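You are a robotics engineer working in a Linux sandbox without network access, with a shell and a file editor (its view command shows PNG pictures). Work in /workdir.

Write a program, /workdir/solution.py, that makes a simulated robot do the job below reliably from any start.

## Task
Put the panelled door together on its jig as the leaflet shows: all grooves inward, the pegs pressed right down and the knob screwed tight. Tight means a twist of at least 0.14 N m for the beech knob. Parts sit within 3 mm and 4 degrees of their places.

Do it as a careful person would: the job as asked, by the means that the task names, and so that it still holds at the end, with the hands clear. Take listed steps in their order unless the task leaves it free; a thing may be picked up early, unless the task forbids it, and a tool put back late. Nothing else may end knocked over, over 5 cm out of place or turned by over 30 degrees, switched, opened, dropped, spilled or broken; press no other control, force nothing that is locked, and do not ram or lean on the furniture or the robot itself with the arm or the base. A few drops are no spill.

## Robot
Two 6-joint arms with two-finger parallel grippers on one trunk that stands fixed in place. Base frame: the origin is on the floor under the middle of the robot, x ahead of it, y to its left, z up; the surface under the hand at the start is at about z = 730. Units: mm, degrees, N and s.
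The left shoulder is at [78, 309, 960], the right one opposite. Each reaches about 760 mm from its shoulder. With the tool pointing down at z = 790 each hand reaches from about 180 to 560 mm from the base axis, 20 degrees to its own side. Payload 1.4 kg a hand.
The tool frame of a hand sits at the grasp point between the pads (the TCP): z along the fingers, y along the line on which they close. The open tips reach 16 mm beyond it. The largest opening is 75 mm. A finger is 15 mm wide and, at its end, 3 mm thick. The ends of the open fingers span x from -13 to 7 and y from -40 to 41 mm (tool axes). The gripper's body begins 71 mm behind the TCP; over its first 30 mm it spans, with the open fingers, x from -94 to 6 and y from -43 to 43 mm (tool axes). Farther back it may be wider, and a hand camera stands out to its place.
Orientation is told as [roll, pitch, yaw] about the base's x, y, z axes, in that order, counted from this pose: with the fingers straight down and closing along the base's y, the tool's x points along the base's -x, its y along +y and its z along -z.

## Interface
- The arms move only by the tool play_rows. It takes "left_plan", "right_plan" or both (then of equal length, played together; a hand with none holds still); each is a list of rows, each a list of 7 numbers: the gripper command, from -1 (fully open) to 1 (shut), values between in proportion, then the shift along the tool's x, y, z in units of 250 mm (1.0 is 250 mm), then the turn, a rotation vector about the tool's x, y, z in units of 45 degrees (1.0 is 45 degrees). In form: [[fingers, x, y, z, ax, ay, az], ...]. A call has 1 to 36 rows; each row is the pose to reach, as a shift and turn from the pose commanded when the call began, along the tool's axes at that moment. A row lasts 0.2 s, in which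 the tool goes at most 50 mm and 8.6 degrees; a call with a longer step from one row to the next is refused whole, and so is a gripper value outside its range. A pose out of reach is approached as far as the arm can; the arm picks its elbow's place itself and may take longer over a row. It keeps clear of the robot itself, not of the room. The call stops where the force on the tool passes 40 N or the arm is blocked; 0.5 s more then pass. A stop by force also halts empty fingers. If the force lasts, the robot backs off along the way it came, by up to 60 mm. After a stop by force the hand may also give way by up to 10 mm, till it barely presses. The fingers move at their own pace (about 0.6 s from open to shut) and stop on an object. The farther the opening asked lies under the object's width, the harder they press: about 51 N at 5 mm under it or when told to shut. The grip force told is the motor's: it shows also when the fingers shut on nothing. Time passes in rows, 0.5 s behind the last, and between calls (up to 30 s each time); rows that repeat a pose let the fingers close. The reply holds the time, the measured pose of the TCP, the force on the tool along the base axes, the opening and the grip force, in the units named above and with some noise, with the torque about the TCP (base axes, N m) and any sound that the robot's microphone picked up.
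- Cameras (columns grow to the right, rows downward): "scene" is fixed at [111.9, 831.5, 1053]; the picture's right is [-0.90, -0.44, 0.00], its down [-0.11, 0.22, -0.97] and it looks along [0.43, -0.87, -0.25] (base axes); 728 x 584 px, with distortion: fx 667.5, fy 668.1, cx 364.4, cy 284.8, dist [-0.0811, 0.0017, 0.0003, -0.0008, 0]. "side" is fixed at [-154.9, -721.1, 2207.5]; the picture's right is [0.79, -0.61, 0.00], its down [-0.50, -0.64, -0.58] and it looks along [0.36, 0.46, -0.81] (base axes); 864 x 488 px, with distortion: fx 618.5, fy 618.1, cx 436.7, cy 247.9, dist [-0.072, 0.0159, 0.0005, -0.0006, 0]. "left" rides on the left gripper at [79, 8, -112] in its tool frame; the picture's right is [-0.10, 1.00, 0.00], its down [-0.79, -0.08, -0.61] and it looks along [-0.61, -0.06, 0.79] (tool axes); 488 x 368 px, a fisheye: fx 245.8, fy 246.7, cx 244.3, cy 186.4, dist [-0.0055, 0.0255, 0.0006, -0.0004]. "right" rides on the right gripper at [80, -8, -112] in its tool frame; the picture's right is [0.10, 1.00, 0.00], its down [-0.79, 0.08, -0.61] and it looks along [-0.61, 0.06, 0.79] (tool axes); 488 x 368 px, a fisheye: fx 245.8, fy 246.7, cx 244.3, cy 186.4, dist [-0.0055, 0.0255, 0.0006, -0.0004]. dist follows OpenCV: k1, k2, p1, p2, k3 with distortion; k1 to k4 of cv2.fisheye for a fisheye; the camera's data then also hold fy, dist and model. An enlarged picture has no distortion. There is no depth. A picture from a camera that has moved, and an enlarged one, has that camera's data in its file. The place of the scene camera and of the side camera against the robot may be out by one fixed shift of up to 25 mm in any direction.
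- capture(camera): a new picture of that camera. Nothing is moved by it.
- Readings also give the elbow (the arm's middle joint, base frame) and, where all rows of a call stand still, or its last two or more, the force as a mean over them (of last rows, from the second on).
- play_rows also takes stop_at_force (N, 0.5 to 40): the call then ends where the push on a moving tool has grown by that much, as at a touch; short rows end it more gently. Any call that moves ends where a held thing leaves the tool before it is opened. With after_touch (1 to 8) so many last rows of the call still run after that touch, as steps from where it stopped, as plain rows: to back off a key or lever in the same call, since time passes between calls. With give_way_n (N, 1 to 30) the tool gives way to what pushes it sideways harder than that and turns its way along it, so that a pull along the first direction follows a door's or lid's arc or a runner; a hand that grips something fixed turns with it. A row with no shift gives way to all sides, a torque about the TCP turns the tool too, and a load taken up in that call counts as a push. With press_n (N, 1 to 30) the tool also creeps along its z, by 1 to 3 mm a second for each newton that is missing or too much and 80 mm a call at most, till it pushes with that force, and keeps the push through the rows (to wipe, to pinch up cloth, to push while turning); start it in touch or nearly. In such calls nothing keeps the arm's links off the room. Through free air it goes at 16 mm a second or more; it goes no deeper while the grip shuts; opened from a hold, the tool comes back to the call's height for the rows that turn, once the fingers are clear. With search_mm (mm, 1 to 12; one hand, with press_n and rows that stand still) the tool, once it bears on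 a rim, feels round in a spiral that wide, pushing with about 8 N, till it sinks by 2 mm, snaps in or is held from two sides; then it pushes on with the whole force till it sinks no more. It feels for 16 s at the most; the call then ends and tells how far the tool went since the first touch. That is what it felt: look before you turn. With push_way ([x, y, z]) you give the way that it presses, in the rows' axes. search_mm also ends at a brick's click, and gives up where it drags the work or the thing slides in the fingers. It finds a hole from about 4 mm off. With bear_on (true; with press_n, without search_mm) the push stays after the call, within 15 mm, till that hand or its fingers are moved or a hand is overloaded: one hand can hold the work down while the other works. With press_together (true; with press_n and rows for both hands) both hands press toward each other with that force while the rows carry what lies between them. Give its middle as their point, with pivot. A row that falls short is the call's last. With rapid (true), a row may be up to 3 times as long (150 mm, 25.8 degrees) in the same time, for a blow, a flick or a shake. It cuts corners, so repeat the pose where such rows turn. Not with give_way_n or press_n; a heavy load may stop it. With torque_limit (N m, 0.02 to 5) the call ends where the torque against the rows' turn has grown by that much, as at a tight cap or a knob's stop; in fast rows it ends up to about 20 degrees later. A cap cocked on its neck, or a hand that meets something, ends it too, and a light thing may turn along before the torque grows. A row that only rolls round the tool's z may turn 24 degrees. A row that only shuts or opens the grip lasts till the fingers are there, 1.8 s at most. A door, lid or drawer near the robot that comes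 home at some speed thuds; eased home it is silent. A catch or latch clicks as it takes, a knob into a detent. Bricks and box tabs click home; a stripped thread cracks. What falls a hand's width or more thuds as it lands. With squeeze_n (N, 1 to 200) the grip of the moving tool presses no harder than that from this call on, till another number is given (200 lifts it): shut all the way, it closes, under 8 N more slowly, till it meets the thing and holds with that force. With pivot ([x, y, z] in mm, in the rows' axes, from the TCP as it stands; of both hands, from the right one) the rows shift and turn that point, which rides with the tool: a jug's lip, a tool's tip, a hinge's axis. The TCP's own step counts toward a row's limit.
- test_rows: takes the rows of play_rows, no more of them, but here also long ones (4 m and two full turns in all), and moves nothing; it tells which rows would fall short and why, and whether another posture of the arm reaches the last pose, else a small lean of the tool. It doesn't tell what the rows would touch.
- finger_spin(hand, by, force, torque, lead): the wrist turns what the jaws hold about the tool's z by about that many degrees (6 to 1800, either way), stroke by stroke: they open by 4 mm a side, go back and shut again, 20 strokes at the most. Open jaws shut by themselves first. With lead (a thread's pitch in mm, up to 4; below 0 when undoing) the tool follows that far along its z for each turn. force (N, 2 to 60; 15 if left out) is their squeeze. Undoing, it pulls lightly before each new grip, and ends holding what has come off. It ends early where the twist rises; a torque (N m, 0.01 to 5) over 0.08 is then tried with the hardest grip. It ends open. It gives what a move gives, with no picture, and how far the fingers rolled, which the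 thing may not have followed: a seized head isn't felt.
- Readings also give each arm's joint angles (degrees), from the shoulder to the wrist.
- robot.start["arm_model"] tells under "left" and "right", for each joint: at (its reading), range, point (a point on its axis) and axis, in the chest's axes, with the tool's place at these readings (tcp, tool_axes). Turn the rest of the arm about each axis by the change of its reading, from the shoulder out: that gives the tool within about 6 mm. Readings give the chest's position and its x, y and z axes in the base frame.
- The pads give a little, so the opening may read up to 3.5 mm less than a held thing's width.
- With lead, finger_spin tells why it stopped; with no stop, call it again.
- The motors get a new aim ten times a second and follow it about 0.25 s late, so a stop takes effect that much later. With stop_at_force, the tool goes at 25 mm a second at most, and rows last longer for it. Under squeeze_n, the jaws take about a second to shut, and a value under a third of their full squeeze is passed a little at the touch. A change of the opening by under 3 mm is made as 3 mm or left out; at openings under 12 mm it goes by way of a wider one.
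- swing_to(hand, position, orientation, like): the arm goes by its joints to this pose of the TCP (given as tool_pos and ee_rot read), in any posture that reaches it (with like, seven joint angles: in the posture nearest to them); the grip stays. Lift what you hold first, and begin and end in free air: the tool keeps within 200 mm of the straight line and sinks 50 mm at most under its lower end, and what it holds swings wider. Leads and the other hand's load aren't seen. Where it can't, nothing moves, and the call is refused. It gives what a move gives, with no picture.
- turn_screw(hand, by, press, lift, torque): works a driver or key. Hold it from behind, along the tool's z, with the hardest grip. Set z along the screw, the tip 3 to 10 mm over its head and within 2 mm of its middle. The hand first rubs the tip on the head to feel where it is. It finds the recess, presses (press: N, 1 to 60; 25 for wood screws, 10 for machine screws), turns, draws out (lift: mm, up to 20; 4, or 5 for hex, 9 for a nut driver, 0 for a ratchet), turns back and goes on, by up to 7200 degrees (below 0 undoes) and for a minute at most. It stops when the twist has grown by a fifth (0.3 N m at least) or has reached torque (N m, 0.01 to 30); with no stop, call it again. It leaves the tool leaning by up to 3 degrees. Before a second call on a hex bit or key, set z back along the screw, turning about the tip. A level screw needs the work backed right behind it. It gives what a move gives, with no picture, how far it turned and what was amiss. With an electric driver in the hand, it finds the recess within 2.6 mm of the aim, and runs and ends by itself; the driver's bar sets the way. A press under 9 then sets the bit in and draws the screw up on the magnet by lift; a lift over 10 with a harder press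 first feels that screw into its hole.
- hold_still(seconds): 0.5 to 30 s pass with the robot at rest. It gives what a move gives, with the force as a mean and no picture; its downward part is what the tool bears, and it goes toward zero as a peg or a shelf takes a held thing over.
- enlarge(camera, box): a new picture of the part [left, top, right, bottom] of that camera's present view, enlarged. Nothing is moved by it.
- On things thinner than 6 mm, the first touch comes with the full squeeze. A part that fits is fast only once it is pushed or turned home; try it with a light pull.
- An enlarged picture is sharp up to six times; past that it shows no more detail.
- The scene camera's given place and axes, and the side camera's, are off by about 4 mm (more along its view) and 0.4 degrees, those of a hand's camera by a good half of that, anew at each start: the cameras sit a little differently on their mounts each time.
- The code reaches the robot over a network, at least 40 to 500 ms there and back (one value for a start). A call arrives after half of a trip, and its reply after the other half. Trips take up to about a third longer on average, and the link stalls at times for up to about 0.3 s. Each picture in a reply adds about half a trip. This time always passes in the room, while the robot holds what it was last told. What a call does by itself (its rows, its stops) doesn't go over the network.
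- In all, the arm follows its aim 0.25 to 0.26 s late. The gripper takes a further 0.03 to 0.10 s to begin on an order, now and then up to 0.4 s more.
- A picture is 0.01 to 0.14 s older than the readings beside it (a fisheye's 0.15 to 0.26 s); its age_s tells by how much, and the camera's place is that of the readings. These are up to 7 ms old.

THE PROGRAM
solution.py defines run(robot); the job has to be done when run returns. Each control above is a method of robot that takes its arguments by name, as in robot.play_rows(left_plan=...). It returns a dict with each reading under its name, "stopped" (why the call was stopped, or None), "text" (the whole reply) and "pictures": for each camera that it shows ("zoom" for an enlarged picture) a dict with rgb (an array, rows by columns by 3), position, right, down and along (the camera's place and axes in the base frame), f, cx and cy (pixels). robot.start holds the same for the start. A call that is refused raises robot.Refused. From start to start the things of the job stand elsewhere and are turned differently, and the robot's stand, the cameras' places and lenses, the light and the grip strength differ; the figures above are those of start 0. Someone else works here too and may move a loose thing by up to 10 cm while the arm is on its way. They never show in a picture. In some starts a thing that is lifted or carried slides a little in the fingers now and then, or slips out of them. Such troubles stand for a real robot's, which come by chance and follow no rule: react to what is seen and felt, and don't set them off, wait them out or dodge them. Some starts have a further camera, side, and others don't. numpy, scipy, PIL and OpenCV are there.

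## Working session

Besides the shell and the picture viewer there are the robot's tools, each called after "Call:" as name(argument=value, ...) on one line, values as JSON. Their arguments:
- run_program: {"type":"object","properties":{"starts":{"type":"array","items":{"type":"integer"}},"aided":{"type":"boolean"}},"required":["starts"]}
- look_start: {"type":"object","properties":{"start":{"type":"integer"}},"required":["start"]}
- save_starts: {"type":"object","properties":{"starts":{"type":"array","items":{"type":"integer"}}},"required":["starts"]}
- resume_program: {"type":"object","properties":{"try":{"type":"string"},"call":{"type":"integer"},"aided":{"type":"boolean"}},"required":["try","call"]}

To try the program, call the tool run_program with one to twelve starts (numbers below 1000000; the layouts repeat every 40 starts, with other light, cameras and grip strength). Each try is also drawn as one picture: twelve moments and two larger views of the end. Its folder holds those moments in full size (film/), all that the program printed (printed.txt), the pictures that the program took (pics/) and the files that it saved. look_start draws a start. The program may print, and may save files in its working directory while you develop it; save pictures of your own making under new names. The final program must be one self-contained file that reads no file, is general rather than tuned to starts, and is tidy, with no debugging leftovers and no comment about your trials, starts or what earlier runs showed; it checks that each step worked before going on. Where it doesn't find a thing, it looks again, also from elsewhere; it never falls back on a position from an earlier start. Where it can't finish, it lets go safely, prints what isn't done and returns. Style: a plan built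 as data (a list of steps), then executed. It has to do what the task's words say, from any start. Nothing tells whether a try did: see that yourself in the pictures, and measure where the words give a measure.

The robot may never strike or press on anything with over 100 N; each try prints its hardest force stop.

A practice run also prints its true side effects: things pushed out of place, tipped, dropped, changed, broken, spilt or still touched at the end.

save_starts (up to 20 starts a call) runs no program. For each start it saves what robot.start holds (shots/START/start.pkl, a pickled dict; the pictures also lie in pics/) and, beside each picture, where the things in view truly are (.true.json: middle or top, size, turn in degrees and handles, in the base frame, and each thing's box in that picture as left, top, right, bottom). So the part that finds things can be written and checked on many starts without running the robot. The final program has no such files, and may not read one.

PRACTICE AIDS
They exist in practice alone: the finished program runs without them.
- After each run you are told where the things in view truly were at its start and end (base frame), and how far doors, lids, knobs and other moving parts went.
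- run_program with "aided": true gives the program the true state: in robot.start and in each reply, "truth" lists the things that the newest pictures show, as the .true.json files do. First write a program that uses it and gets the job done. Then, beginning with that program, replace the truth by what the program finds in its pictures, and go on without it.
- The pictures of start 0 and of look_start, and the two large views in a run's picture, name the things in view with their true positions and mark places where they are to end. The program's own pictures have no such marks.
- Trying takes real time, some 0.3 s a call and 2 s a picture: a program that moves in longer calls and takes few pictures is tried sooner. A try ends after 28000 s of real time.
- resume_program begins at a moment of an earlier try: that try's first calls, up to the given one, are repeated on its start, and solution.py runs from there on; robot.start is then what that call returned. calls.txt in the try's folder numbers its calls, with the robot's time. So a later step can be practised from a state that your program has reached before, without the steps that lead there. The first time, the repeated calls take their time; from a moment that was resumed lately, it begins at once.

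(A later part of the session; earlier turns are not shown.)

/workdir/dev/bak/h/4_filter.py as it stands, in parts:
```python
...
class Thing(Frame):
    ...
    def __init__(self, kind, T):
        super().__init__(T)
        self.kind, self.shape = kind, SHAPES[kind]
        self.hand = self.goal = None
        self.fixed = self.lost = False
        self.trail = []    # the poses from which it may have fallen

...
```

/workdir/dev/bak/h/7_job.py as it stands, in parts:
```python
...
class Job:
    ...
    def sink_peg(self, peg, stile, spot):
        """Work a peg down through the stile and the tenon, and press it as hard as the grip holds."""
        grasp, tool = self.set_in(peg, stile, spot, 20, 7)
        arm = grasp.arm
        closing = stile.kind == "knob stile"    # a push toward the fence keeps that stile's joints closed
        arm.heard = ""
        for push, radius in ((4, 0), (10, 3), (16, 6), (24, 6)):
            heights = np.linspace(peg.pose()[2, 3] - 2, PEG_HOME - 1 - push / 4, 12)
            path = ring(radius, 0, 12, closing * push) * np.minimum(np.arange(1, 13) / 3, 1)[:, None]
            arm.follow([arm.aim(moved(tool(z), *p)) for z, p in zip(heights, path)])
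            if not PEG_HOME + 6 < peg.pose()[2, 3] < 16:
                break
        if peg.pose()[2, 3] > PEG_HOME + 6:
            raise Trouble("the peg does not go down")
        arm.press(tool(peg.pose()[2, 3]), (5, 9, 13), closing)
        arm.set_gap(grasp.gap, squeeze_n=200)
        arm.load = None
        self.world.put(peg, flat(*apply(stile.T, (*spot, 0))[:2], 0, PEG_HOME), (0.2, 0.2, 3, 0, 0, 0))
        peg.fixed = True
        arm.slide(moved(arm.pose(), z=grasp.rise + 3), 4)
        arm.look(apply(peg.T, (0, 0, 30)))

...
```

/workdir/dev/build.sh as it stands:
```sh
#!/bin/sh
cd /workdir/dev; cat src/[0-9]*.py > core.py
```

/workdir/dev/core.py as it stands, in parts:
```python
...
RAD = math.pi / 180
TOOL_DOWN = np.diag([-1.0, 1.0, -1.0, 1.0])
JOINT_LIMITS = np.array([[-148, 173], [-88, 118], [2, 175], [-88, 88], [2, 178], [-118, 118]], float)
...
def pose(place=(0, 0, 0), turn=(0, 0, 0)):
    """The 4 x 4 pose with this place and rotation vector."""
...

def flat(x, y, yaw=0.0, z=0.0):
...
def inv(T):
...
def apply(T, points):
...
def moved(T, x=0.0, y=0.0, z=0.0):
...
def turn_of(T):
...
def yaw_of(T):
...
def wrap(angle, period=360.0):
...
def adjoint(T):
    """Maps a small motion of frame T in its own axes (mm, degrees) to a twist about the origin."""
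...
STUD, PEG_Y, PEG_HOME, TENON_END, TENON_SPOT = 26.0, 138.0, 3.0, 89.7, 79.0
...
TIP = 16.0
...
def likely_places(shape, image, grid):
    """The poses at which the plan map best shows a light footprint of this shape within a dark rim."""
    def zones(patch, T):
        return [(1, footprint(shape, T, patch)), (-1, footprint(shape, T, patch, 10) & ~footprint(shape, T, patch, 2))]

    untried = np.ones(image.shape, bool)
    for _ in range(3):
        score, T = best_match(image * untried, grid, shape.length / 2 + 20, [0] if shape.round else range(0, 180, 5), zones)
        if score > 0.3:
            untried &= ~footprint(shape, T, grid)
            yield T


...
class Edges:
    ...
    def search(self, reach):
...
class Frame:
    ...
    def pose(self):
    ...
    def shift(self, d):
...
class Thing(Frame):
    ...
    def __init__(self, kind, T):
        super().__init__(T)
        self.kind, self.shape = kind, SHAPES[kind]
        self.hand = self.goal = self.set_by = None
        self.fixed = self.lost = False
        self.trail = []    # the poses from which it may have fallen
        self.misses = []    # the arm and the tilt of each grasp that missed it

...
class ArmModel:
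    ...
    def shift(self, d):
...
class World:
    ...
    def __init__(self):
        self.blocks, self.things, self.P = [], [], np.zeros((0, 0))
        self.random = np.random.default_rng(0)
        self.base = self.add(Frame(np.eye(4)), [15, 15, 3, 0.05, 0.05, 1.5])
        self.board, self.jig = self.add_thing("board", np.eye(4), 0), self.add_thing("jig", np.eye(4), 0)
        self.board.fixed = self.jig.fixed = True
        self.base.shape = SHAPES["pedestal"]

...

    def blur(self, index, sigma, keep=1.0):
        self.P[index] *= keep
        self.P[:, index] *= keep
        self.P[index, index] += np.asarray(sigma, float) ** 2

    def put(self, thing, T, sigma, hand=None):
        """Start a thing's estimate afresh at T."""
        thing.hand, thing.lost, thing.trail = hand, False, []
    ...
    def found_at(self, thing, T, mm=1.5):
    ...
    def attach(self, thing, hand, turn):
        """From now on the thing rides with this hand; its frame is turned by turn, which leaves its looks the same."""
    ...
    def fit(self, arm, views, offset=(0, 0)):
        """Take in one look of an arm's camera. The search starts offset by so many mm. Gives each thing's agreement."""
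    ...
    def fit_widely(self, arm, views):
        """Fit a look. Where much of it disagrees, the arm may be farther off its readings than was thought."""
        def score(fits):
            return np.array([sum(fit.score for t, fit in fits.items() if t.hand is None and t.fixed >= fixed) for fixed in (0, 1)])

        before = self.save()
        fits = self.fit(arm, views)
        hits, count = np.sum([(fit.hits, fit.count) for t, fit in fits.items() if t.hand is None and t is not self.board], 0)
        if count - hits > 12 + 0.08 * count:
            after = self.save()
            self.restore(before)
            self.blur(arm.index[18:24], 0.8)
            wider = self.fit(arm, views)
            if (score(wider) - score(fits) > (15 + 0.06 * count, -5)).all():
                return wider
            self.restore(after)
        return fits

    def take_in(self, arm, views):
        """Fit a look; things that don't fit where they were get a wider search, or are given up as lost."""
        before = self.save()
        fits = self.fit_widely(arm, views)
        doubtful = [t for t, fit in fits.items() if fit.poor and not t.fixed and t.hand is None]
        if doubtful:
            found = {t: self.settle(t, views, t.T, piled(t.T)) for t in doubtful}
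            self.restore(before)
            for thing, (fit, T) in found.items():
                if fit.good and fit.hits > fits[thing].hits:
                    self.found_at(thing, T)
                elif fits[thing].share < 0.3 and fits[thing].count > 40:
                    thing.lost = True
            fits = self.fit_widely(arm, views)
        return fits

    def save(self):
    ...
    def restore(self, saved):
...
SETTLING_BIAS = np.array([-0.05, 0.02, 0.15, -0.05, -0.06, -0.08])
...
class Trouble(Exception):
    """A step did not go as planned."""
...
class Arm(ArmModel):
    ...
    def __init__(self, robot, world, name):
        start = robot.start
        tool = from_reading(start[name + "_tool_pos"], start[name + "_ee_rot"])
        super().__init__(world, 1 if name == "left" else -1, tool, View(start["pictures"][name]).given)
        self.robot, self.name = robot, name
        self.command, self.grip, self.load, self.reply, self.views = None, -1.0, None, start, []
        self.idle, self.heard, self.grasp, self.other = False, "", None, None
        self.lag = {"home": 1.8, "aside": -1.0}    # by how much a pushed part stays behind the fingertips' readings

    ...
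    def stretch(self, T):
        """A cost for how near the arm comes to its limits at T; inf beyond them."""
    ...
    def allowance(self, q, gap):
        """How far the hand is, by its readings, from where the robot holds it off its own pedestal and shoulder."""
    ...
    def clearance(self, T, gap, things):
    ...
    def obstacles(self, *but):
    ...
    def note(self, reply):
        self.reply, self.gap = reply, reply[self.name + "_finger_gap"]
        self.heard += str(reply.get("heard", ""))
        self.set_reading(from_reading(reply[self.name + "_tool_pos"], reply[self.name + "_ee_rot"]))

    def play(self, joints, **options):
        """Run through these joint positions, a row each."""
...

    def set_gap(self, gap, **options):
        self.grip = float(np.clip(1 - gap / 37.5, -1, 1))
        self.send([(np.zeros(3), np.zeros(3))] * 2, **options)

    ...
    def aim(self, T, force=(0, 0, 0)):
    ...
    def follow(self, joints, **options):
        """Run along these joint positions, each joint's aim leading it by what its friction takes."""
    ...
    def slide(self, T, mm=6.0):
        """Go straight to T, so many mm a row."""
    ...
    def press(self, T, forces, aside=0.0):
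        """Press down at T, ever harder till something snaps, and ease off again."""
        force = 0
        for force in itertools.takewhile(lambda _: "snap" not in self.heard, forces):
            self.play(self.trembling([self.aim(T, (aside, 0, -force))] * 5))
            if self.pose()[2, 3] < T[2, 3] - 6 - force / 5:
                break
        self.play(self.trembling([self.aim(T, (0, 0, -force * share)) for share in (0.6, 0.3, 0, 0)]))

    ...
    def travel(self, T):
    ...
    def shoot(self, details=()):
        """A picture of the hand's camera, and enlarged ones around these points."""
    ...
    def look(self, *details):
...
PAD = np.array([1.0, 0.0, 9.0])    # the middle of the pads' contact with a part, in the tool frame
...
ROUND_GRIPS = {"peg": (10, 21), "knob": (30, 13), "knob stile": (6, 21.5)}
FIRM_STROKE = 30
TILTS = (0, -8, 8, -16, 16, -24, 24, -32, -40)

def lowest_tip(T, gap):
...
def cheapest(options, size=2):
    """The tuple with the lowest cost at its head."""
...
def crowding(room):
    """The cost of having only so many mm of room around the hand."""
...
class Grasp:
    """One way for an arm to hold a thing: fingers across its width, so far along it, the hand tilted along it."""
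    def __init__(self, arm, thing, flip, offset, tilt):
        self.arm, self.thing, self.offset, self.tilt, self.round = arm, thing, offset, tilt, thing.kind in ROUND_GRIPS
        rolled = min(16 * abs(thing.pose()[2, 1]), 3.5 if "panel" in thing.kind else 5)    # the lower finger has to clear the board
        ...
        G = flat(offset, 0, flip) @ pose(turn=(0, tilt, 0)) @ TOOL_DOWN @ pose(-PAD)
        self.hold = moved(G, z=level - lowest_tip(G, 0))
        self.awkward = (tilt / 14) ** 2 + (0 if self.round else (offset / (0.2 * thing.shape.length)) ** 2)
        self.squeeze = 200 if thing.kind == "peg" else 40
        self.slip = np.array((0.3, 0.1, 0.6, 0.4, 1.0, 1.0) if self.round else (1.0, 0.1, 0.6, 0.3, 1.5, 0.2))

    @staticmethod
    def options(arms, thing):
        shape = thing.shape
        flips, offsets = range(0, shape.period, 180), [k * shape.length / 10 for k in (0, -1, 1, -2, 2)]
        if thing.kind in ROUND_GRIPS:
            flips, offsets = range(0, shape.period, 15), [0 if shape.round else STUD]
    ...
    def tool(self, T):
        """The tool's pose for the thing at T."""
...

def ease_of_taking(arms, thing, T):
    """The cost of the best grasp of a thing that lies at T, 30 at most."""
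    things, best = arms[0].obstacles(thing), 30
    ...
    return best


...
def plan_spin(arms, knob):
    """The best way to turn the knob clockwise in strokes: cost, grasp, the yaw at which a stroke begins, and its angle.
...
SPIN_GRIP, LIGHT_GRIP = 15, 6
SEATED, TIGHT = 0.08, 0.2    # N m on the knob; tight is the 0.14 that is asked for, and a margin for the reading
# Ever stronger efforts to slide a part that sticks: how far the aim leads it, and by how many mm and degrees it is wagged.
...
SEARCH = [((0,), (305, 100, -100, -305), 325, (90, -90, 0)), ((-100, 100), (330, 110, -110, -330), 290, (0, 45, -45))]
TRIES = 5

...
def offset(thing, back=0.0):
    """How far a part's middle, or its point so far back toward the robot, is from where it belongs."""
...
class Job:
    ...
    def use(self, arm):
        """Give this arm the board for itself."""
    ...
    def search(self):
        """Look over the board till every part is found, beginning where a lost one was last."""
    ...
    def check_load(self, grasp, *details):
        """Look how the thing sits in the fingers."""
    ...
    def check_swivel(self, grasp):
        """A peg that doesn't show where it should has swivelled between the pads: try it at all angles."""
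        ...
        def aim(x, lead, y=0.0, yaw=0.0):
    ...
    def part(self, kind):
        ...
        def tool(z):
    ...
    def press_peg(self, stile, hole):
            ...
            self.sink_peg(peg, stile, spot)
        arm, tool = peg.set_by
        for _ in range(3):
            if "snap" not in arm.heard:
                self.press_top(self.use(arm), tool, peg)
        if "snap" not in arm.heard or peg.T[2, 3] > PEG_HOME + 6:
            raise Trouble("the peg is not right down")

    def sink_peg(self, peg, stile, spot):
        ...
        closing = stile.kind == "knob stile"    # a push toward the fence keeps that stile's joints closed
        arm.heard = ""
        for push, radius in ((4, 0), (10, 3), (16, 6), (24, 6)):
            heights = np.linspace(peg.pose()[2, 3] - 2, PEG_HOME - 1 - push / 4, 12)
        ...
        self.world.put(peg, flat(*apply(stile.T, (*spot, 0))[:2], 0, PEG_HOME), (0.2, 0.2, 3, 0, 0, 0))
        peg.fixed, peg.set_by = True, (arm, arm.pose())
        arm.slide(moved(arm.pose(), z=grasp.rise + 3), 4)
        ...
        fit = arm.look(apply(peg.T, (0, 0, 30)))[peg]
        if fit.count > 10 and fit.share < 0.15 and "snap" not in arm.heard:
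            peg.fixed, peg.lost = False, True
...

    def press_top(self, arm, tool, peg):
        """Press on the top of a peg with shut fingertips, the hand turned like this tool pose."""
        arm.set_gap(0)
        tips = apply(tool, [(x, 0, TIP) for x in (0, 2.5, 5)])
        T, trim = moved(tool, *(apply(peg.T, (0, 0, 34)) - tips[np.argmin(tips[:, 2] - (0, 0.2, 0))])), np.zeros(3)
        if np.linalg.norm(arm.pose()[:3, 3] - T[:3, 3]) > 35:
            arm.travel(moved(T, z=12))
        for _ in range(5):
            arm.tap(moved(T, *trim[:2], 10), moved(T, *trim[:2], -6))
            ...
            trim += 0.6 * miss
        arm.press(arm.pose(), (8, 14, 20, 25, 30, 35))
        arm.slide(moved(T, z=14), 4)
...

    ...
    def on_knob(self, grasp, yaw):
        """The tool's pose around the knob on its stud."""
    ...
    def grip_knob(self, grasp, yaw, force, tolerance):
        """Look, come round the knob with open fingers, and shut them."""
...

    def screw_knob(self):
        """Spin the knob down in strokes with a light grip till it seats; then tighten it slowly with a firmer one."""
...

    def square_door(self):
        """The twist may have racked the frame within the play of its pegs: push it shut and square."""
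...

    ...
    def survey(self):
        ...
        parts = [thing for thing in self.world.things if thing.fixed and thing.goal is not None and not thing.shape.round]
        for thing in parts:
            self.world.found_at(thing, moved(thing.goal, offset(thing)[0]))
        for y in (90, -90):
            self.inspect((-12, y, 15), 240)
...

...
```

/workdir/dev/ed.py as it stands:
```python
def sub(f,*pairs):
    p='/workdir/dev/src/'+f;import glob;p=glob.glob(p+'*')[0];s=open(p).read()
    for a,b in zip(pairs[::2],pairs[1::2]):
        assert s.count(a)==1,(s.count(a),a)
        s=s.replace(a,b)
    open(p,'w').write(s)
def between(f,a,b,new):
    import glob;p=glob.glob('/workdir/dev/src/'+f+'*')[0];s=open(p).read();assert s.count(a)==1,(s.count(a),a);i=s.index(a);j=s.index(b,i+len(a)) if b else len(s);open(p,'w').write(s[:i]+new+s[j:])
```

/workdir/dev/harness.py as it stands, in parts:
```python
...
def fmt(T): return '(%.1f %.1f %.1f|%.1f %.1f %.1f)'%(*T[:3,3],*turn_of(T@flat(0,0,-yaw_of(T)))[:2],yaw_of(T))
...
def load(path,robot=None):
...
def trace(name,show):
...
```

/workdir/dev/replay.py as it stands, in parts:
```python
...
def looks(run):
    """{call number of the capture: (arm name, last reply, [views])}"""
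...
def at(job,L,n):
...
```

```bash
cd /workdir; cat > /tmp/e1.py <<'E'
import sys;sys.path.insert(0,'/workdir/dev')
from ed import *
sub('4','self.hand = self.goal = self.set_by = None','self.hand = self.goal = None',
'''        self.random = np.random.default_rng(0)
''','''        self.random, self.heard = np.random.default_rng(0), ""
''',
'''    def blur(self, index, sigma, keep=1.0):
        self.P[index] *= keep
        self.P[:, index] *= keep
        self.P[index, index] += np.asarray(sigma, float) ** 2
''','''    def blur(self, index, sigma, keep=1.0):
        """Add uncertainty: a sigma for each of these states, or a matrix whose columns are ways in which they change together."""
        ways = sigma if np.ndim(sigma) == 2 else np.diag(sigma)
        self.P[index] *= keep
        self.P[:, index] *= keep
        self.P[np.ix_(index, index)] += ways @ ways.T
''',
'self.blur(arm.index[18:24], 0.8)','self.blur(arm.index[18:24], [0.8] * 6)',
'if fit.poor and not t.fixed and t.hand is None]','if fit.poor and not t.fixed and t.hand is None and t.kind != "peg"]')
sub('5','self.idle, self.heard, self.grasp, self.other = False, "", None, None','self.idle, self.grasp, self.other = False, None, None',
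'self.heard += str','self.world.heard += str','"snap" not in self.heard','"snap" not in self.world.heard',
'''    def set_gap(self, gap, **options):''','''    def twist(self):
        """The torque about the vertical that the hand feels, in N m."""
        return self.reply[self.name + "_moment"][2]

    def set_gap(self, gap, **options):''')
sub('6','''        self.hold = moved(G, z=level - lowest_tip(G, 0))
        self.awkward = (tilt / 14) ** 2 + (0 if self.round else (offset / (0.2 * thing.shape.length)) ** 2)
        self.squeeze = 200 if thing.kind == "peg" else 40
        self.slip = np.array((0.3, 0.1, 0.6, 0.4, 1.0, 1.0) if self.round else (1.0, 0.1, 0.6, 0.3, 1.5, 0.2))
''','''        self.hold = moved(G, z=level - lowest_tip(G, 0))
        self.awkward = (tilt / 14) ** 2 + (0 if self.round else (offset / (0.2 * thing.shape.length)) ** 2)
        if thing.kind == "peg":    # the camera would see the hole at a grazing angle
            self.awkward += (max(0, -tilt - 12) / 4) ** 2
        if thing.kind == "knob stile":    # its weight would swivel it between the pads
            self.awkward += 2 * abs(math.cos(flip * RAD))
        self.squeeze = 200 if self.width <= 10 else 40
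        pads = flat(offset, 0, flip, apply(self.hold, PAD)[2])
        self.slip = np.linalg.solve(adjoint(np.eye(4)), adjoint(pads)) * (SLIP_ROUND if self.round else SLIP_FLAT)
''','''FIRM_STROKE = 30
''','''# How far a held thing may slip between two looks: along, across and up between the pads, and turning about these axes.
SLIP_FLAT, SLIP_ROUND = (1.0, 0.1, 0.6, 0.3, 1.5, 0.2), (0.3, 0.1, 0.6, 0.3, 1.2, 1.0)
PRESSES = (8, 14, 20, 25, 30, 35)    # N on a peg
FIRM_STROKE = 30
''','''def ease_of_taking(''','''def plan_press(arms, peg):
    """The best way to press on the top of a peg with shut fingertips: cost, arm and the tool's pose."""
    things, options = arms[0].obstacles(peg), []
    for tilt, yaw, arm in itertools.product(TILTS, range(0, 360, 15), arms):
        T = flat(0, 0, yaw) @ pose(turn=(0, tilt, 0)) @ TOOL_DOWN
        tips = apply(T, [(x, 0, TIP) for x in (0, 2.5, 5)])
        T = moved(T, *(apply(peg.T, (0, 0, 34)) - tips[np.argmin(tips[:, 2] - (0, 0.2, 0))]))
        cost = (tilt / 14) ** 2 + arm.stretch(T) + min(np.abs(inv(arm.pose()) @ T - np.eye(4))[:3].dot((60, 60, 60, 1)).max() / 30, 2)
        if cost < cheapest(options)[0]:
            q = arm.aim(T, (0, 0, -PRESSES[-1]))
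            beyond = max(0, (JOINT_LIMITS[:, 0] - q).max(), (q - JOINT_LIMITS[:, 1]).max(), (10 - arm.allowance(q, 0)) / 3)
            options.append((cost + 2 * beyond + crowding(arm.clearance(T, 0, things)), arm, T))
    if cheapest(options)[0] == math.inf:
        raise Trouble("no hand can press the peg")
    return cheapest(options)


def ease_of_taking(''')
sub('7','''        arm, tool = peg.set_by
        for _ in range(3):
            if "snap" not in arm.heard:
                self.press_top(self.use(arm), tool, peg)
        if "snap" not in arm.heard or peg.T[2, 3] > PEG_HOME + 6:
''','''        for _ in range(3):
            if "snap" not in self.world.heard:
                self.press_top(peg)
        if "snap" not in self.world.heard or peg.T[2, 3] > PEG_HOME + 6:
''','        arm.heard = ""\n','        self.world.heard = ""\n',
'peg.fixed, peg.set_by = True, (arm, arm.pose())','peg.fixed = True',
'fit.share < 0.15 and "snap" not in arm.heard','fit.share < 0.15 and "snap" not in self.world.heard',
'''    def press_top(self, arm, tool, peg):
        """Press on the top of a peg with shut fingertips, the hand turned like this tool pose."""
        arm.set_gap(0)
        tips = apply(tool, [(x, 0, TIP) for x in (0, 2.5, 5)])
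        T, trim = moved(tool, *(apply(peg.T, (0, 0, 34)) - tips[np.argmin(tips[:, 2] - (0, 0.2, 0))])), np.zeros(3)
        if np.linalg.norm(arm.pose()[:3, 3] - T[:3, 3]) > 35:
            arm.travel(moved(T, z=12))
''','''    def press_top(self, peg):
        """Press on the top of a peg with shut fingertips."""
        _, arm, T = plan_press(self.arms, peg)
        self.use(arm).set_gap(0, squeeze_n=200)
        was, trim = peg.T, np.zeros(3)
        if np.linalg.norm(arm.pose()[:3, 3] - T[:3, 3]) > 35 or np.linalg.norm(turn_of(inv(arm.pose()) @ T)) > 12:
            arm.travel(moved(T, z=16))
            arm.look(apply(peg.T, (0, 0, 30)))
            T = moved(T, *(peg.T - was)[:2, 3])
''','arm.press(arm.pose(), (8, 14, 20, 25, 30, 35))','arm.press(arm.pose(), PRESSES)',
'SEATED, TIGHT = 0.08, 0.2 ','SEATED, TIGHT = 0.08, 0.24 ','TRIES = 5','TRIES = 8',
'''        for thing in parts:
            self.world.found_at(thing, moved(thing.goal, offset(thing)[0]))
''','''        shut = offset(self.part("knob stile"))[0] if self.part("knob stile").fixed else -math.inf
        for thing in parts:
            self.world.found_at(thing, moved(thing.goal, max(offset(thing)[0], shut)))
''')
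between('7','    def screw_knob(self):','    def square_door(self):','''    def turn_knob(self, grasp, yaws, lean=0, **options):
        """Turn the gripped knob through these yaws, leaning it so many N toward the fence and keeping its stile square."""
        x, y = np.clip(-0.6 * offset(self.part("knob stile")), -1.5, 1.5)
        grasp.arm.follow([grasp.arm.aim(self.on_knob(grasp, yaw), (x + lean, y, -1.5)) for yaw in yaws], **options)

    def screw_knob(self):
        """Spin the knob down in strokes with a light grip till it seats; then tighten it by small steps with a firmer one."""
        knob = self.part("knob")
        _, grasp, first, sweep, firm_from = plan_spin(self.arms, knob)
        arm, squeeze, yaw = self.use(grasp.arm), SPIN_GRIP, first
        arm.set_gap(grasp.gap)
        arm.travel(moved(self.on_knob(grasp, first), z=grasp.rise))
        for _ in range(4500 // sweep):
            firm = squeeze > SPIN_GRIP
            yaws = np.linspace(firm_from, firm_from - FIRM_STROKE, 13) if firm else np.linspace(first, first - sweep, 2 + sweep // 8)
            if yaw != yaws[0]:
                arm.follow([arm.aim(self.on_knob(grasp, y)) for y in np.linspace(yaw, yaws[0], 2 + int(abs(yaw - yaws[0])) // 8)[1:]])
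            self.grip_knob(grasp, yaws[0], squeeze, 2 if firm else 3.5)
            with contextlib.suppress(Stopped):
                if firm:
                    for y in itertools.takewhile(lambda _: arm.twist() < TIGHT, yaws[1:]):
                        self.turn_knob(grasp, [y], 2)
                else:
                    self.turn_knob(grasp, yaws[1:], torque_limit=SEATED)
            stopped, twist = arm.reply["stopped"], arm.twist()
            yaw = yaws[-1] + wrap(yaw_of(arm.pose() @ inv(grasp.hold)) - yaws[-1])
            if firm:
                arm.play([arm.q - SETTLING_BIAS])
            arm.set_gap(grasp.gap)
            if firm and twist >= TIGHT:
                print(f"The knob is tight: the wrist reads {twist:.2f} N m.")
                arm.slide(moved(arm.pose(), z=grasp.rise), 4)
                return
            knob.T = moved(knob.T, z=-min((yaws[0] - yaw) / 360, knob.T[2, 3] - 20))
            squeeze = min(max(squeeze + 7, 30), 51) if stopped or twist > SEATED else SPIN_GRIP
        raise Trouble("the knob does not get tight")

''')
E
python3 /tmp/e1.py && sh dev/build.sh && cat > /tmp/t20.py <<'E'
import sys;sys.path.insert(0,'/workdir/dev')
from replay import *
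job=load('/workdir/runs/045_start213/snap_646.pkl')
peg=[t for t in job.world.things if t.kind=='peg' and t.fixed][0]
a=job.arms[1]
for f in (8,14,20,25,30,35):
    T=moved(a.pose(),z=-12);q=a.aim(T,(0,0,-f));print(f,q.round(),round(a.allowance(q,0),1))
t0=time.time();c,arm,T=plan_press(job.arms,peg);print(c,arm.name,fmt(T@TOOL_DOWN),time.time()-t0,arm.allowance(arm.aim(T,(0,0,-35)),0))
# held stile
L=looks('045_start179');job=load('/workdir/runs/045_start179/snap_494.pkl');W=job.world
ref=load('/workdir/runs/045_start179/snap_661.pkl')
job=ref;W=job.world;st=job.part('knob stile');st.fixed=False
arm=at(job,L,593);W.found_at(st,flat(-151.6,2.5,89.8));W.take_in(arm,arm.views);print(fmt(st.T))
log=pickle.load(open('/workdir/runs/045_start179/log.pkl','rb'))
arm.note([l for l in log if l[0]==596][0][3])
g=min(Grasp.options([arm],st),key=lambda g:np.abs(g.tool(st.T)-arm.pose())[:3,:3].sum())
W.attach(st,arm,np.eye(4));off, across = inv(g.hold @ st.T), g.hold[:3, 1]
off = pose(off[:3, 3] - across * (off[:3, 3] @ across), across * (turn_of(off) @ across))
st.T, arm.load, arm.grasp = inv(off @ g.hold), st, g
W.blur(st.index, (0.4, 0.4, 0.3, 0.6, 0.6, 0.5))
_t=W.take_in
def tk(a,v):
    f=_t(a,v);print('   ',f[st].count,round(f[st].share,2),round(f[st].worst,2),fmt(st.pose()));return f
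W.take_in=tk
for n in (598,600,602,605,608,611,613):
    at(job,L,n);arm.shoot=lambda d=(),v=arm.views:v;print(n);job.check_load(g)
E
OMP_NUM_THREADS=1 python3 /tmp/t20.py
```

```text
8 [ 61.  50.  80.  49.  83. 103.] 30.1
14 [ 61.  52.  81.  50.  85. 103.] 5.0
20 [ 61.  54.  83.  51.  87. 103.] -15.1
25 [ 61.  56.  84.  52.  89. 103.] -20.2
30 [ 61.  58.  85.  53.  91. 103.] -24.8
35 [ 61.  59.  86.  54.  93. 103.] -29.9
2.5032536749397476 left (-87.5 135.8 52.7|0.0 0.0 -45.0) 0.20703649520874023 16.51765371653928
(-151.8 2.7 0.0|0.0 0.0 89.7)
598
    128 0.79 0.62 (-154.2 4.6 19.6|-0.2 -0.4 88.9)
    132 0.84 0.71 (-154.5 4.8 22.1|-2.0 -2.7 88.3)
600
    118 0.75 0.5 (-123.0 1.7 15.2|-1.4 2.5 87.3)
    118 0.74 0.56 (-123.3 1.7 15.7|-1.5 2.4 87.2)
    113 0.8 0.0 (-126.1 6.5 22.4|2.0 1.7 89.0)
602
    118 0.45 0.22 (-123.3 2.4 16.1|-1.2 8.4 86.8)
    118 0.47 0.28 (-123.8 2.7 17.0|-1.9 7.8 86.4)
    113 0.78 0.0 (-126.2 9.2 24.1|2.6 6.5 88.8)
605
    125 0.74 0.45 (-125.5 10.7 28.0|1.9 12.3 88.7)
    125 0.78 0.67 (-126.0 10.5 29.1|2.3 12.3 88.9)
    126 0.79 0.0 (-126.4 10.4 30.0|2.7 13.1 89.0)
608
    128 0.73 0.4 (-127.0 13.5 22.2|-0.6 16.3 89.6)
    130 0.78 0.33 (-127.3 13.9 23.0|-0.4 16.2 89.7)
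    129 0.78 0.2 (-127.2 13.7 23.0|-0.3 15.8 89.7)
611
    125 0.75 0.38 (-16.9 213.1 22.1|-17.4 -0.2 -179.7)
    122 0.77 0.38 (-18.0 212.8 23.2|-17.9 0.1 -179.6)
    122 0.77 0.38 (-18.0 212.9 23.2|-17.7 0.1 -179.6)
613
    120 0.78 0.25 (-14.9 212.6 22.6|-18.7 -0.1 -179.5)
    119 0.78 0.38 (-15.2 212.5 23.2|-18.8 0.1 -179.4)
    118 0.78 0.33 (-15.3 212.5 23.3|-18.8 0.1 -179.4)
```

```bash
cd /workdir; cat > /tmp/t21.py <<'E'
exec(open('/tmp/t20.py').read().split('_t=W.take_in')[0].split('# held stile')[0].split('job=load')[0])
exec('# '+open('/tmp/t20.py').read().split('_t=W.take_in')[0].split('# held stile')[1])
T0=st.T.copy();base=W.save();print('flip',yaw_of(g.hold@TOOL_DOWN))
for n in (598,600,602,611):
    res=[]
    for ry,rz,dz in itertools.product((-9,-6,-3,0,3,6,9),(-6,-3,0,3,6),(0,-4)):
        W.restore(base);at(job,L,n)
        st.T=T0;st.shift(g.slip/np.array(SLIP_ROUND)@np.array([0,0,dz,0,ry,rz]))
        W.blur(st.index,g.slip*1.5)
        f=W.fit(arm,arm.views)[st]
        D=T0@inv(st.T)
        d=np.linalg.solve(g.slip/np.array(SLIP_ROUND),np.r_[(inv(T0)@st.T)[:3,3],turn_of(inv(T0)@st.T)])
        res.append((round(f.share,2),round(f.worst,2),f.count,(ry,rz,dz),d.round(1),fmt(st.pose())))
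    res.sort(key=lambda r:-r[0]);print(n)
    for r in res[:4]: print('  ',*r)
E
OMP_NUM_THREADS=1 python3 /tmp/t21.py
```

```text
(-151.8 2.7 0.0|0.0 0.0 89.7)
flip -135.00000000000003
598
   0.93 0.88 115 (3, 3, 0) [ 1.1 -0.1  0.6 -0.2  0.2 -0.2] (-153.3 4.4 19.2|0.3 0.6 89.6)
   0.91 0.85 116 (-3, 3, -4) [ 1.   0.7 -1.3  1.  -0.8 -0.2] (-152.1 5.1 17.2|0.4 -0.9 89.6)
   0.84 0.7 128 (-3, -3, 0) [-0.9 -0.4  1.5  0.4 -2.8 -1.3] (-154.2 4.8 20.8|-1.3 -1.9 88.5)
   0.83 0.69 126 (-6, 0, 0) [-1.2 -0.3  1.4  0.8 -3.5 -1.4] (-153.9 4.9 20.8|-1.6 -2.7 88.4)
600
   0.94 0.9 112 (6, 6, 0) [ 1.3 -0.   1.   0.2  4.7 -0.8] (-121.9 1.4 11.5|2.0 6.9 89.1)
   0.93 0.89 113 (9, 3, 0) [ 1.4 -0.   0.8  0.1  5.  -0.7] (-122.0 1.4 11.2|2.1 7.2 89.2)
   0.92 0.88 113 (0, 3, 0) [ 0.7  0.1  1.1  0.7  3.1 -1.1] (-121.7 1.6 11.9|1.2 5.5 88.8)
   0.92 0.88 114 (3, 3, 0) [ 0.9  0.1  1.1  0.5  3.7 -1. ] (-121.8 1.5 11.8|1.4 6.0 88.9)
602
   0.62 0.0 118 (0, 0, -4) [-3.4 -1.9 -6.   0.3  1.2 -2.8] (-125.5 0.6 7.8|-3.3 7.9 88.1)
   0.61 0.0 118 (-3, 0, -4) [-3.4 -2.1 -6.2  0.4 -1.6 -3.1] (-124.6 -0.5 8.5|-5.3 5.9 87.9)
   0.59 0.0 126 (3, 0, -4) [-3.5 -1.7 -5.9  0.5  5.4 -2.1] (-126.6 2.2 6.6|-0.2 10.7 88.4)
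   0.58 0.0 128 (6, 0, -4) [-3.4 -1.7 -5.5  0.2  6.1 -2.1] (-127.0 2.3 6.8|0.1 11.4 88.5)
611
   0.43 0.09 141 (9, -3, 0) [-1.1  1.1  1.9  0.4 11.6 -3.6] (-8.1 215.7 10.1|-24.4 -2.9 178.9)
   0.43 0.08 141 (9, 0, 0) [-0.9  1.   2.   0.2 12.1 -3.3] (-8.0 215.7 10.2|-24.9 -2.6 179.1)
   0.35 0.0 150 (6, -6, 0) [-1.  -0.  -0.   0.1  6.  -6.5] (-5.2 215.8 10.6|-20.4 -6.9 177.0)
   0.34 0.0 145 (3, -3, 0) [-0.9 -0.1 -0.5  0.2  5.2 -6.7] (-4.7 216.0 10.4|-19.8 -7.4 176.8)
```

```bash
cd /workdir; cat > /tmp/e2.py <<'E'
import sys;sys.path.insert(0,'/workdir/dev')
from ed import *
between('7','    def check_load(self, grasp, *details):','    def check_swivel(','''    def check_load(self, grasp, *details):
        """Look how the thing sits in the fingers. If it doesn't fit well as it was, search wider, and from a slip in each way."""
        arm, load, world = grasp.arm, grasp.thing, self.world
        arm.views = arm.shoot(details)
        before, held = world.save(), load.T
        results = [(0, before)]
        slips = [(1.5, size * grasp.slip[:, way]) for way in (0, 4, 5, 2) for size in (3.5, -3.5)]
        for spread, slip in [(spread, np.zeros(6)) for spread in (1, 4, 8)] + slips:
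            load.shift(slip)
            world.blur(load.index, grasp.slip * spread)
            fit, D = world.take_in(arm, arm.views)[load], inv(held) @ load.T
            if spread == 1 and (fit.share > 0.85 and fit.worst > 0.5 or fit.count < 25):
                return
            if fit.share > 0.45:
                far = np.linalg.norm(np.linalg.solve(grasp.slip, np.r_[D[:3, 3], turn_of(D)]))
                results.append((spread / 100 + far / 100 - max(fit.share, 0.6) - fit.worst / 10, world.save()))
            world.restore(before)
            if fit.share > 0.9 and fit.worst > 0.7:
                break
        world.restore(cheapest(results)[1])

''')
E
python3 /tmp/e2.py; sh dev/build.sh; sed -i 's/for n in (598,600,602,605,608,611,613)/for n in (598,600)/; s/job.check_load(g)/t0=time.time();job.check_load(g);print("=>",fmt(st.pose()),time.time()-t0)/' /tmp/t20.py; OMP_NUM_THREADS=1 python3 /tmp/t20.py | tail -n +8
python3 - <<'E'
import re,glob,collections,numpy as np
D=collections.defaultdict(list)
for f in glob.glob('/workdir/runs/045*/trace.txt'):
    last=None;kind=None
    for l in open(f):
        m=re.search(r'> pick (.*?) (left|right)',l)
        if m: kind=''.join(w[0] for w in m.group(1).split())
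        if ' look ' in l and ' L(' in l:
            n=l.split()[0]
            if n!=last:
                ms=re.findall(rf' {kind}:(\d+)/([\d.]+)/([\d.]+)',l)
                if ms: D[kind].append([float(v) for v in ms[-1]])
            last=n
for k,v in D.items():
    v=np.array(v);b=v[:,0]>=25
    print(k,len(v),'n>=25',b.sum(),'share pct',np.percentile(v[b,1],(2,10,25,50)).round(2) if b.any() else '','trigger',((v[b,1]<=.85)|(v[b,2]<=.5)).sum())
E
```

```text
(-151.8 2.7 0.0|0.0 0.0 89.7)
598
    128 0.79 0.62 (-154.2 4.6 19.6|-0.2 -0.4 88.9)
    132 0.84 0.71 (-154.5 4.8 22.1|-2.0 -2.7 88.3)
    123 0.84 0.0 (-157.3 7.3 28.3|0.0 -3.8 89.4)
    128 0.78 0.6 (-154.2 4.6 19.6|-0.2 -0.4 88.9)
    127 0.83 0.68 (-154.4 4.8 20.6|-1.1 -1.4 88.6)
    132 0.83 0.7 (-154.6 4.6 19.1|0.2 0.4 88.9)
    125 0.83 0.7 (-154.1 4.8 20.6|-1.3 -2.1 88.5)
    115 0.93 0.88 (-153.2 4.5 19.4|0.1 0.1 89.5)
=> (-153.2 4.5 19.4|0.1 0.1 89.5) 2.56082820892334
600
    115 0.92 0.88 (-121.9 1.4 12.2|1.1 5.7 88.7)
=> (-121.9 1.4 12.2|1.1 5.7 88.7) 0.31711435317993164
er 207 n>=25 207 share pct [0.89 0.93 0.95 0.97] trigger 2
mr 79 n>=25 79 share pct [0.91 0.93 0.95 0.96] trigger 3
sp 234 n>=25 160 share pct [0.86 0.95 0.97 1.  ] trigger 3
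lp 232 n>=25 232 share pct [0.93 0.95 0.97 0.98] trigger 1
lm 102 n>=25 102 share pct [0.93 0.97 0.98 1.  ] trigger 0
sm 108 n>=25 68 share pct [0.76 0.81 0.9  0.97] trigger 14
ks 97 n>=25 82 share pct [0.07 0.72 0.84 0.99] trigger 24
p 169 n>=25 27 share pct [0.88 0.89 0.94 1.  ] trigger 0
k 32 n>=25 0 share pct  trigger 0
```

```bash
cd /workdir; for r in runs/045_*; do echo $r; sed -n '/===== 11/,/===== 12/p' $r/trace.txt | grep -E 'pick knob|pick False|put_down| L\(' | awk '{ if ($0 ~ /> pick/) printf "\n  PICK %s %s ", $7, $9; else if ($0 ~ /put_down/) printf "PD "; else if ($0 ~ /False/) printf "F "; else { match($0,/ks:[0-9.\/]*/); printf "%s%s ", ($1==last?"+":""), substr($0,RSTART+3,RLENGTH-3); last=$1} }' | cut -c1-230; echo; done 2>&1 | grep -v '^$'
```

```text
runs/045_start163
  PICK right tilt-24 57/0.84/0.8 82/1.00/1.0 81/1.00/1.0 81/1.00/1.0 81/1.00/1.0 56/1.00/1.0 58/1.00/1.0 
runs/045_start167
  PICK left tilt-40 104/0.92/0.9 PD 167/0.80/0.7 +167/0.80/0.7 +223/0.17/0.0 179/0.84/0.8 
  PICK left tilt0 121/0.90/0.8 110/0.96/0.9 113/1.00/1.0 114/0.99/1.0 115/1.00/1.0 90/0.98/1.0 
runs/045_start171
  PICK left tilt-24 106/0.84/0.8 141/0.97/1.0 175/1.00/1.0 175/1.00/1.0 151/1.00/1.0 147/1.00/1.0 127/1.00/1.0 126/0.99/0.9 
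runs/045_start173
  PICK right tilt8 F 
  PICK left tilt-8 116/0.78/0.7 +116/0.80/0.7 0/0.00/0.0 0/0.00/0.0 0/0.00/0.0 0/0.00/0.0 35/0.11/0.0 +43/0.23/0.1 +44/0.25/0.1 127/1.00/1.0 
runs/045_start179
  PICK left tilt-40 F 
  PICK left tilt-32 F 
  PICK left tilt-32 F 
  PICK left tilt-40 103/0.88/0.9 PD 146/0.77/0.7 +146/0.73/0.6 +229/0.36/0.0 150/0.83/0.7 
  PICK left tilt0 126/0.75/0.6 +114/0.86/0.4 +110/0.87/0.2 117/0.69/0.5 +116/0.86/0.3 +116/0.86/0.4 115/0.59/0.2 +115/0.79/0.4 +115/0.81/0.3 82/0.27/0.0 +130/0.76/0.3 +129/0.78/0.5 128/0.77/0.1 +128/0.78/0.3 +129/0.80/0.3 PD 119/0
  PICK left tilt0 55/1.00/1.0 50/1.00/1.0 55/1.00/1.0 49/1.00/1.0 49/1.00/1.0 49/1.00/1.0 30/1.00/1.0 
runs/045_start180
runs/045_start181
  PICK left tilt-8 119/0.88/0.8 0/0.00/0.0 0/0.00/0.0 0/0.00/0.0 0/0.00/0.0 68/0.47/0.0 +67/0.45/0.0 +67/0.45/0.0 131/1.00/1.0 
runs/045_start184
  PICK right tilt-40 75/0.93/0.9 110/0.95/0.9 121/0.99/1.0 119/0.99/1.0 91/0.98/0.9 88/0.99/1.0 101/0.99/1.0 85/0.99/1.0 
runs/045_start202
  PICK left tilt-32 105/0.96/1.0 146/1.00/1.0 144/1.00/1.0 144/1.00/1.0 171/1.00/1.0 133/1.00/1.0 131/1.00/1.0 126/1.00/1.0 
runs/045_start206
  PICK left tilt-8 120/0.82/0.8 27/0.00/0.0 +28/0.14/0.0 +30/0.03/0.0 0/0.00/0.0 0/0.00/0.0 0/0.00/0.0 80/0.72/0.2 +80/0.72/0.2 +80/0.72/0.1 85/0.86/0.5 148/1.00/1.0 133/1.00/1.0 
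runs/045_start213
  PICK left tilt-8 116/0.57/0.4 +116/0.56/0.4 +126/0.63/0.0 0/0.00/0.0 0/0.00/0.0 0/0.00/0.0 0/0.00/0.0 43/0.00/0.0 +42/0.12/0.0 +39/0.13/0.0 126/1.00/1.0 
runs/045_start218
  PICK left tilt-40 F 
  PICK left tilt-32 F 
  PICK left tilt-32 103/0.94/0.8 133/0.96/0.9 166/0.98/0.9 156/0.99/1.0 152/0.99/1.0 139/0.99/1.0 140/1.00/1.0 123/0.99/0.9 
```

```bash
cd /workdir; sed -n '/===== 11/,/===== 12/p' runs/045_start206/trace.txt | sed -n '/pick knob/,$p' | cut -c1-170; r=runs/045_start206; python3 dev/sheet.py /tmp/s1.png 3 0.7 $(sed -n '/===== 11/,/===== 12/p' $r/trace.txt | sed -n '/pick knob/,$p' | grep ' look ' | awk '{print substr($1,2)}' | uniq | sed -n '2,7p' | while read n; do printf "$r/look_%04d.jpg " $n; done)
```

```text
[353 843s] > pick knob stile left off26 tilt-8
[357 860s]  look l (147.5 27.7 64.1|-2.2 -8.0 -14.8) corr [0.6 0.5 0.8] ks:126/1.00/1.0 lm:39/0.46/0.0 F(147.0 -0.1 0.0|0.0 0.0 90.0) [-0.9  1.   0.1] 26.0
[362 874s] < pick True
[363 874s]  look l (145.4 25.9 56.0|-1.7 -7.5 -15.2) corr [-0.7 -0.3 -0.3] ks:120/0.82/0.8 lm:36/0.47/0.0 L(145.9 0.2 19.2|0.2 0.1 90.1) [ 1.8 -0.2 -1. ] 4.8
[365 880s]  look l (-124.4 27.6 47.1|-1.6 -7.7 -15.4) corr [ 0.6  1.3 -0.7] ks:27/0.00/0.0 er:48/0.75/0.7 L(-123.8 2.0 10.1|0.3 -0.2 89.9) [ 1.9  0.6 -0.9] 4.8
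[365 880s]  look l (-124.4 27.7 47.1|-1.6 -7.7 -15.4) corr [ 0.6  1.3 -0.6] ks:28/0.14/0.0 er:48/0.75/0.6 L(-123.7 2.0 10.6|5.3 -0.3 82.8) [ 1.9  0.6 -0.9] 4.8
[365 880s]  look l (-124.4 27.7 47.1|-1.6 -7.7 -15.4) corr [ 0.6  1.3 -0.6] ks:30/0.03/0.0 er:48/0.75/0.6 L(-123.7 4.1 11.6|9.7 -0.2 87.2) [ 1.9  0.6 -0.9] 4.8
[367 884s]  look l (-125.4 27.1 38.2|-1.6 -7.6 -15.4) corr [ 0.4  0.9 -0.4] ks:0/0.00/0.0 er:60/0.68/0.0 er:24/0.29/0.0 L(-124.8 1.6 1.3|0.4 -0.1 89.9) [-0.4  0.9 -1.1] 4
[367 884s] > feed knob stile left off26 tilt-8
[370 890s]  look l (-120.9 26.7 36.7|-2.2 -7.7 -16.0) corr [-1.4  0.8  0.2] ks:0/0.00/0.0 er:66/0.74/0.0 L(-120.5 0.8 -0.0|-0.2 -0.2 89.3) [ 0.2  1.5 -0.1] 4.8
[372 894s]  look l (-115.7 25.7 36.7|-1.6 -7.7 -15.0) corr [ 0.2 -0.4 -0.2] ks:0/0.00/0.0 er:45/0.76/0.7 L(-114.9 0.1 -0.2|0.3 -0.1 90.2) [-1.8  1.4 -0.7] 4.8
[374 897s]  look l (-109.7 25.4 36.8|-1.7 -7.8 -15.5) corr [ 0.2 -0.3 -0.1] ks:80/0.72/0.2 L(-109.1 -0.3 -0.8|0.2 -0.2 87.9) [-1.5  0.5  0.3] 4.8
[374 897s]  look l (-109.7 25.4 36.8|-1.7 -7.8 -15.5) corr [ 0.2 -0.2 -0.1] ks:80/0.72/0.2 L(-109.1 -0.2 -0.8|0.2 -0.2 87.9) [-1.5  0.5  0.3] 4.8
[374 897s]  look l (-109.7 25.4 36.8|-1.7 -7.8 -15.5) corr [ 0.2 -0.2 -0.1] ks:80/0.72/0.1 L(-109.0 -0.1 -0.8|0.1 -0.2 87.9) [-1.5  0.5  0.3] 4.8
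[376 901s]  look l (-106.2 25.7 36.5|-1.7 -7.5 -15.3) corr [0.  0.  0.1] ks:85/0.86/0.5 L(-106.2 0.2 -0.4|-0.3 -0.5 87.6) [-1.2 -0.2  0.5] 4.8
[378 906s]  look l (-98.5 25.1 36.5|-1.7 -7.9 -15.2) corr [-0.  -0.4  0. ] ks:148/1.00/1.0 L(-98.4 -0.6 -0.3|-0.3 -0.6 88.5) [-1.2  0.9 -0.9] 4.8
[380 910s]  look l (-92.7 24.7 36.8|-1.7 -7.3 -15.3) corr [-0.7 -0.5  0.2] ks:133/1.00/1.0 L(-92.9 -1.3 0.3|-0.1 0.4 89.8) [-1.3  0.9  0.1] 4.8
[380 910s] < feed True
[380 910s] > release knob stile left off26 tilt-8
[384 915s]  look l (-93.0 24.8 58.6|-1.5 -7.1 -15.3) corr [ 0.3  0.  -0.3] ks:133/1.00/1.0 F(-92.6 -1.4 0.0|0.0 0.0 90.0) [ 0.2  0.8 -0.2] 25.8
[384 915s] DONE 11 knob stile (from 344) (-92.6 -1.4 0.0|0.0 0.0 90.0)
[384 915s] ===== 12 left peg of the knob stile
```

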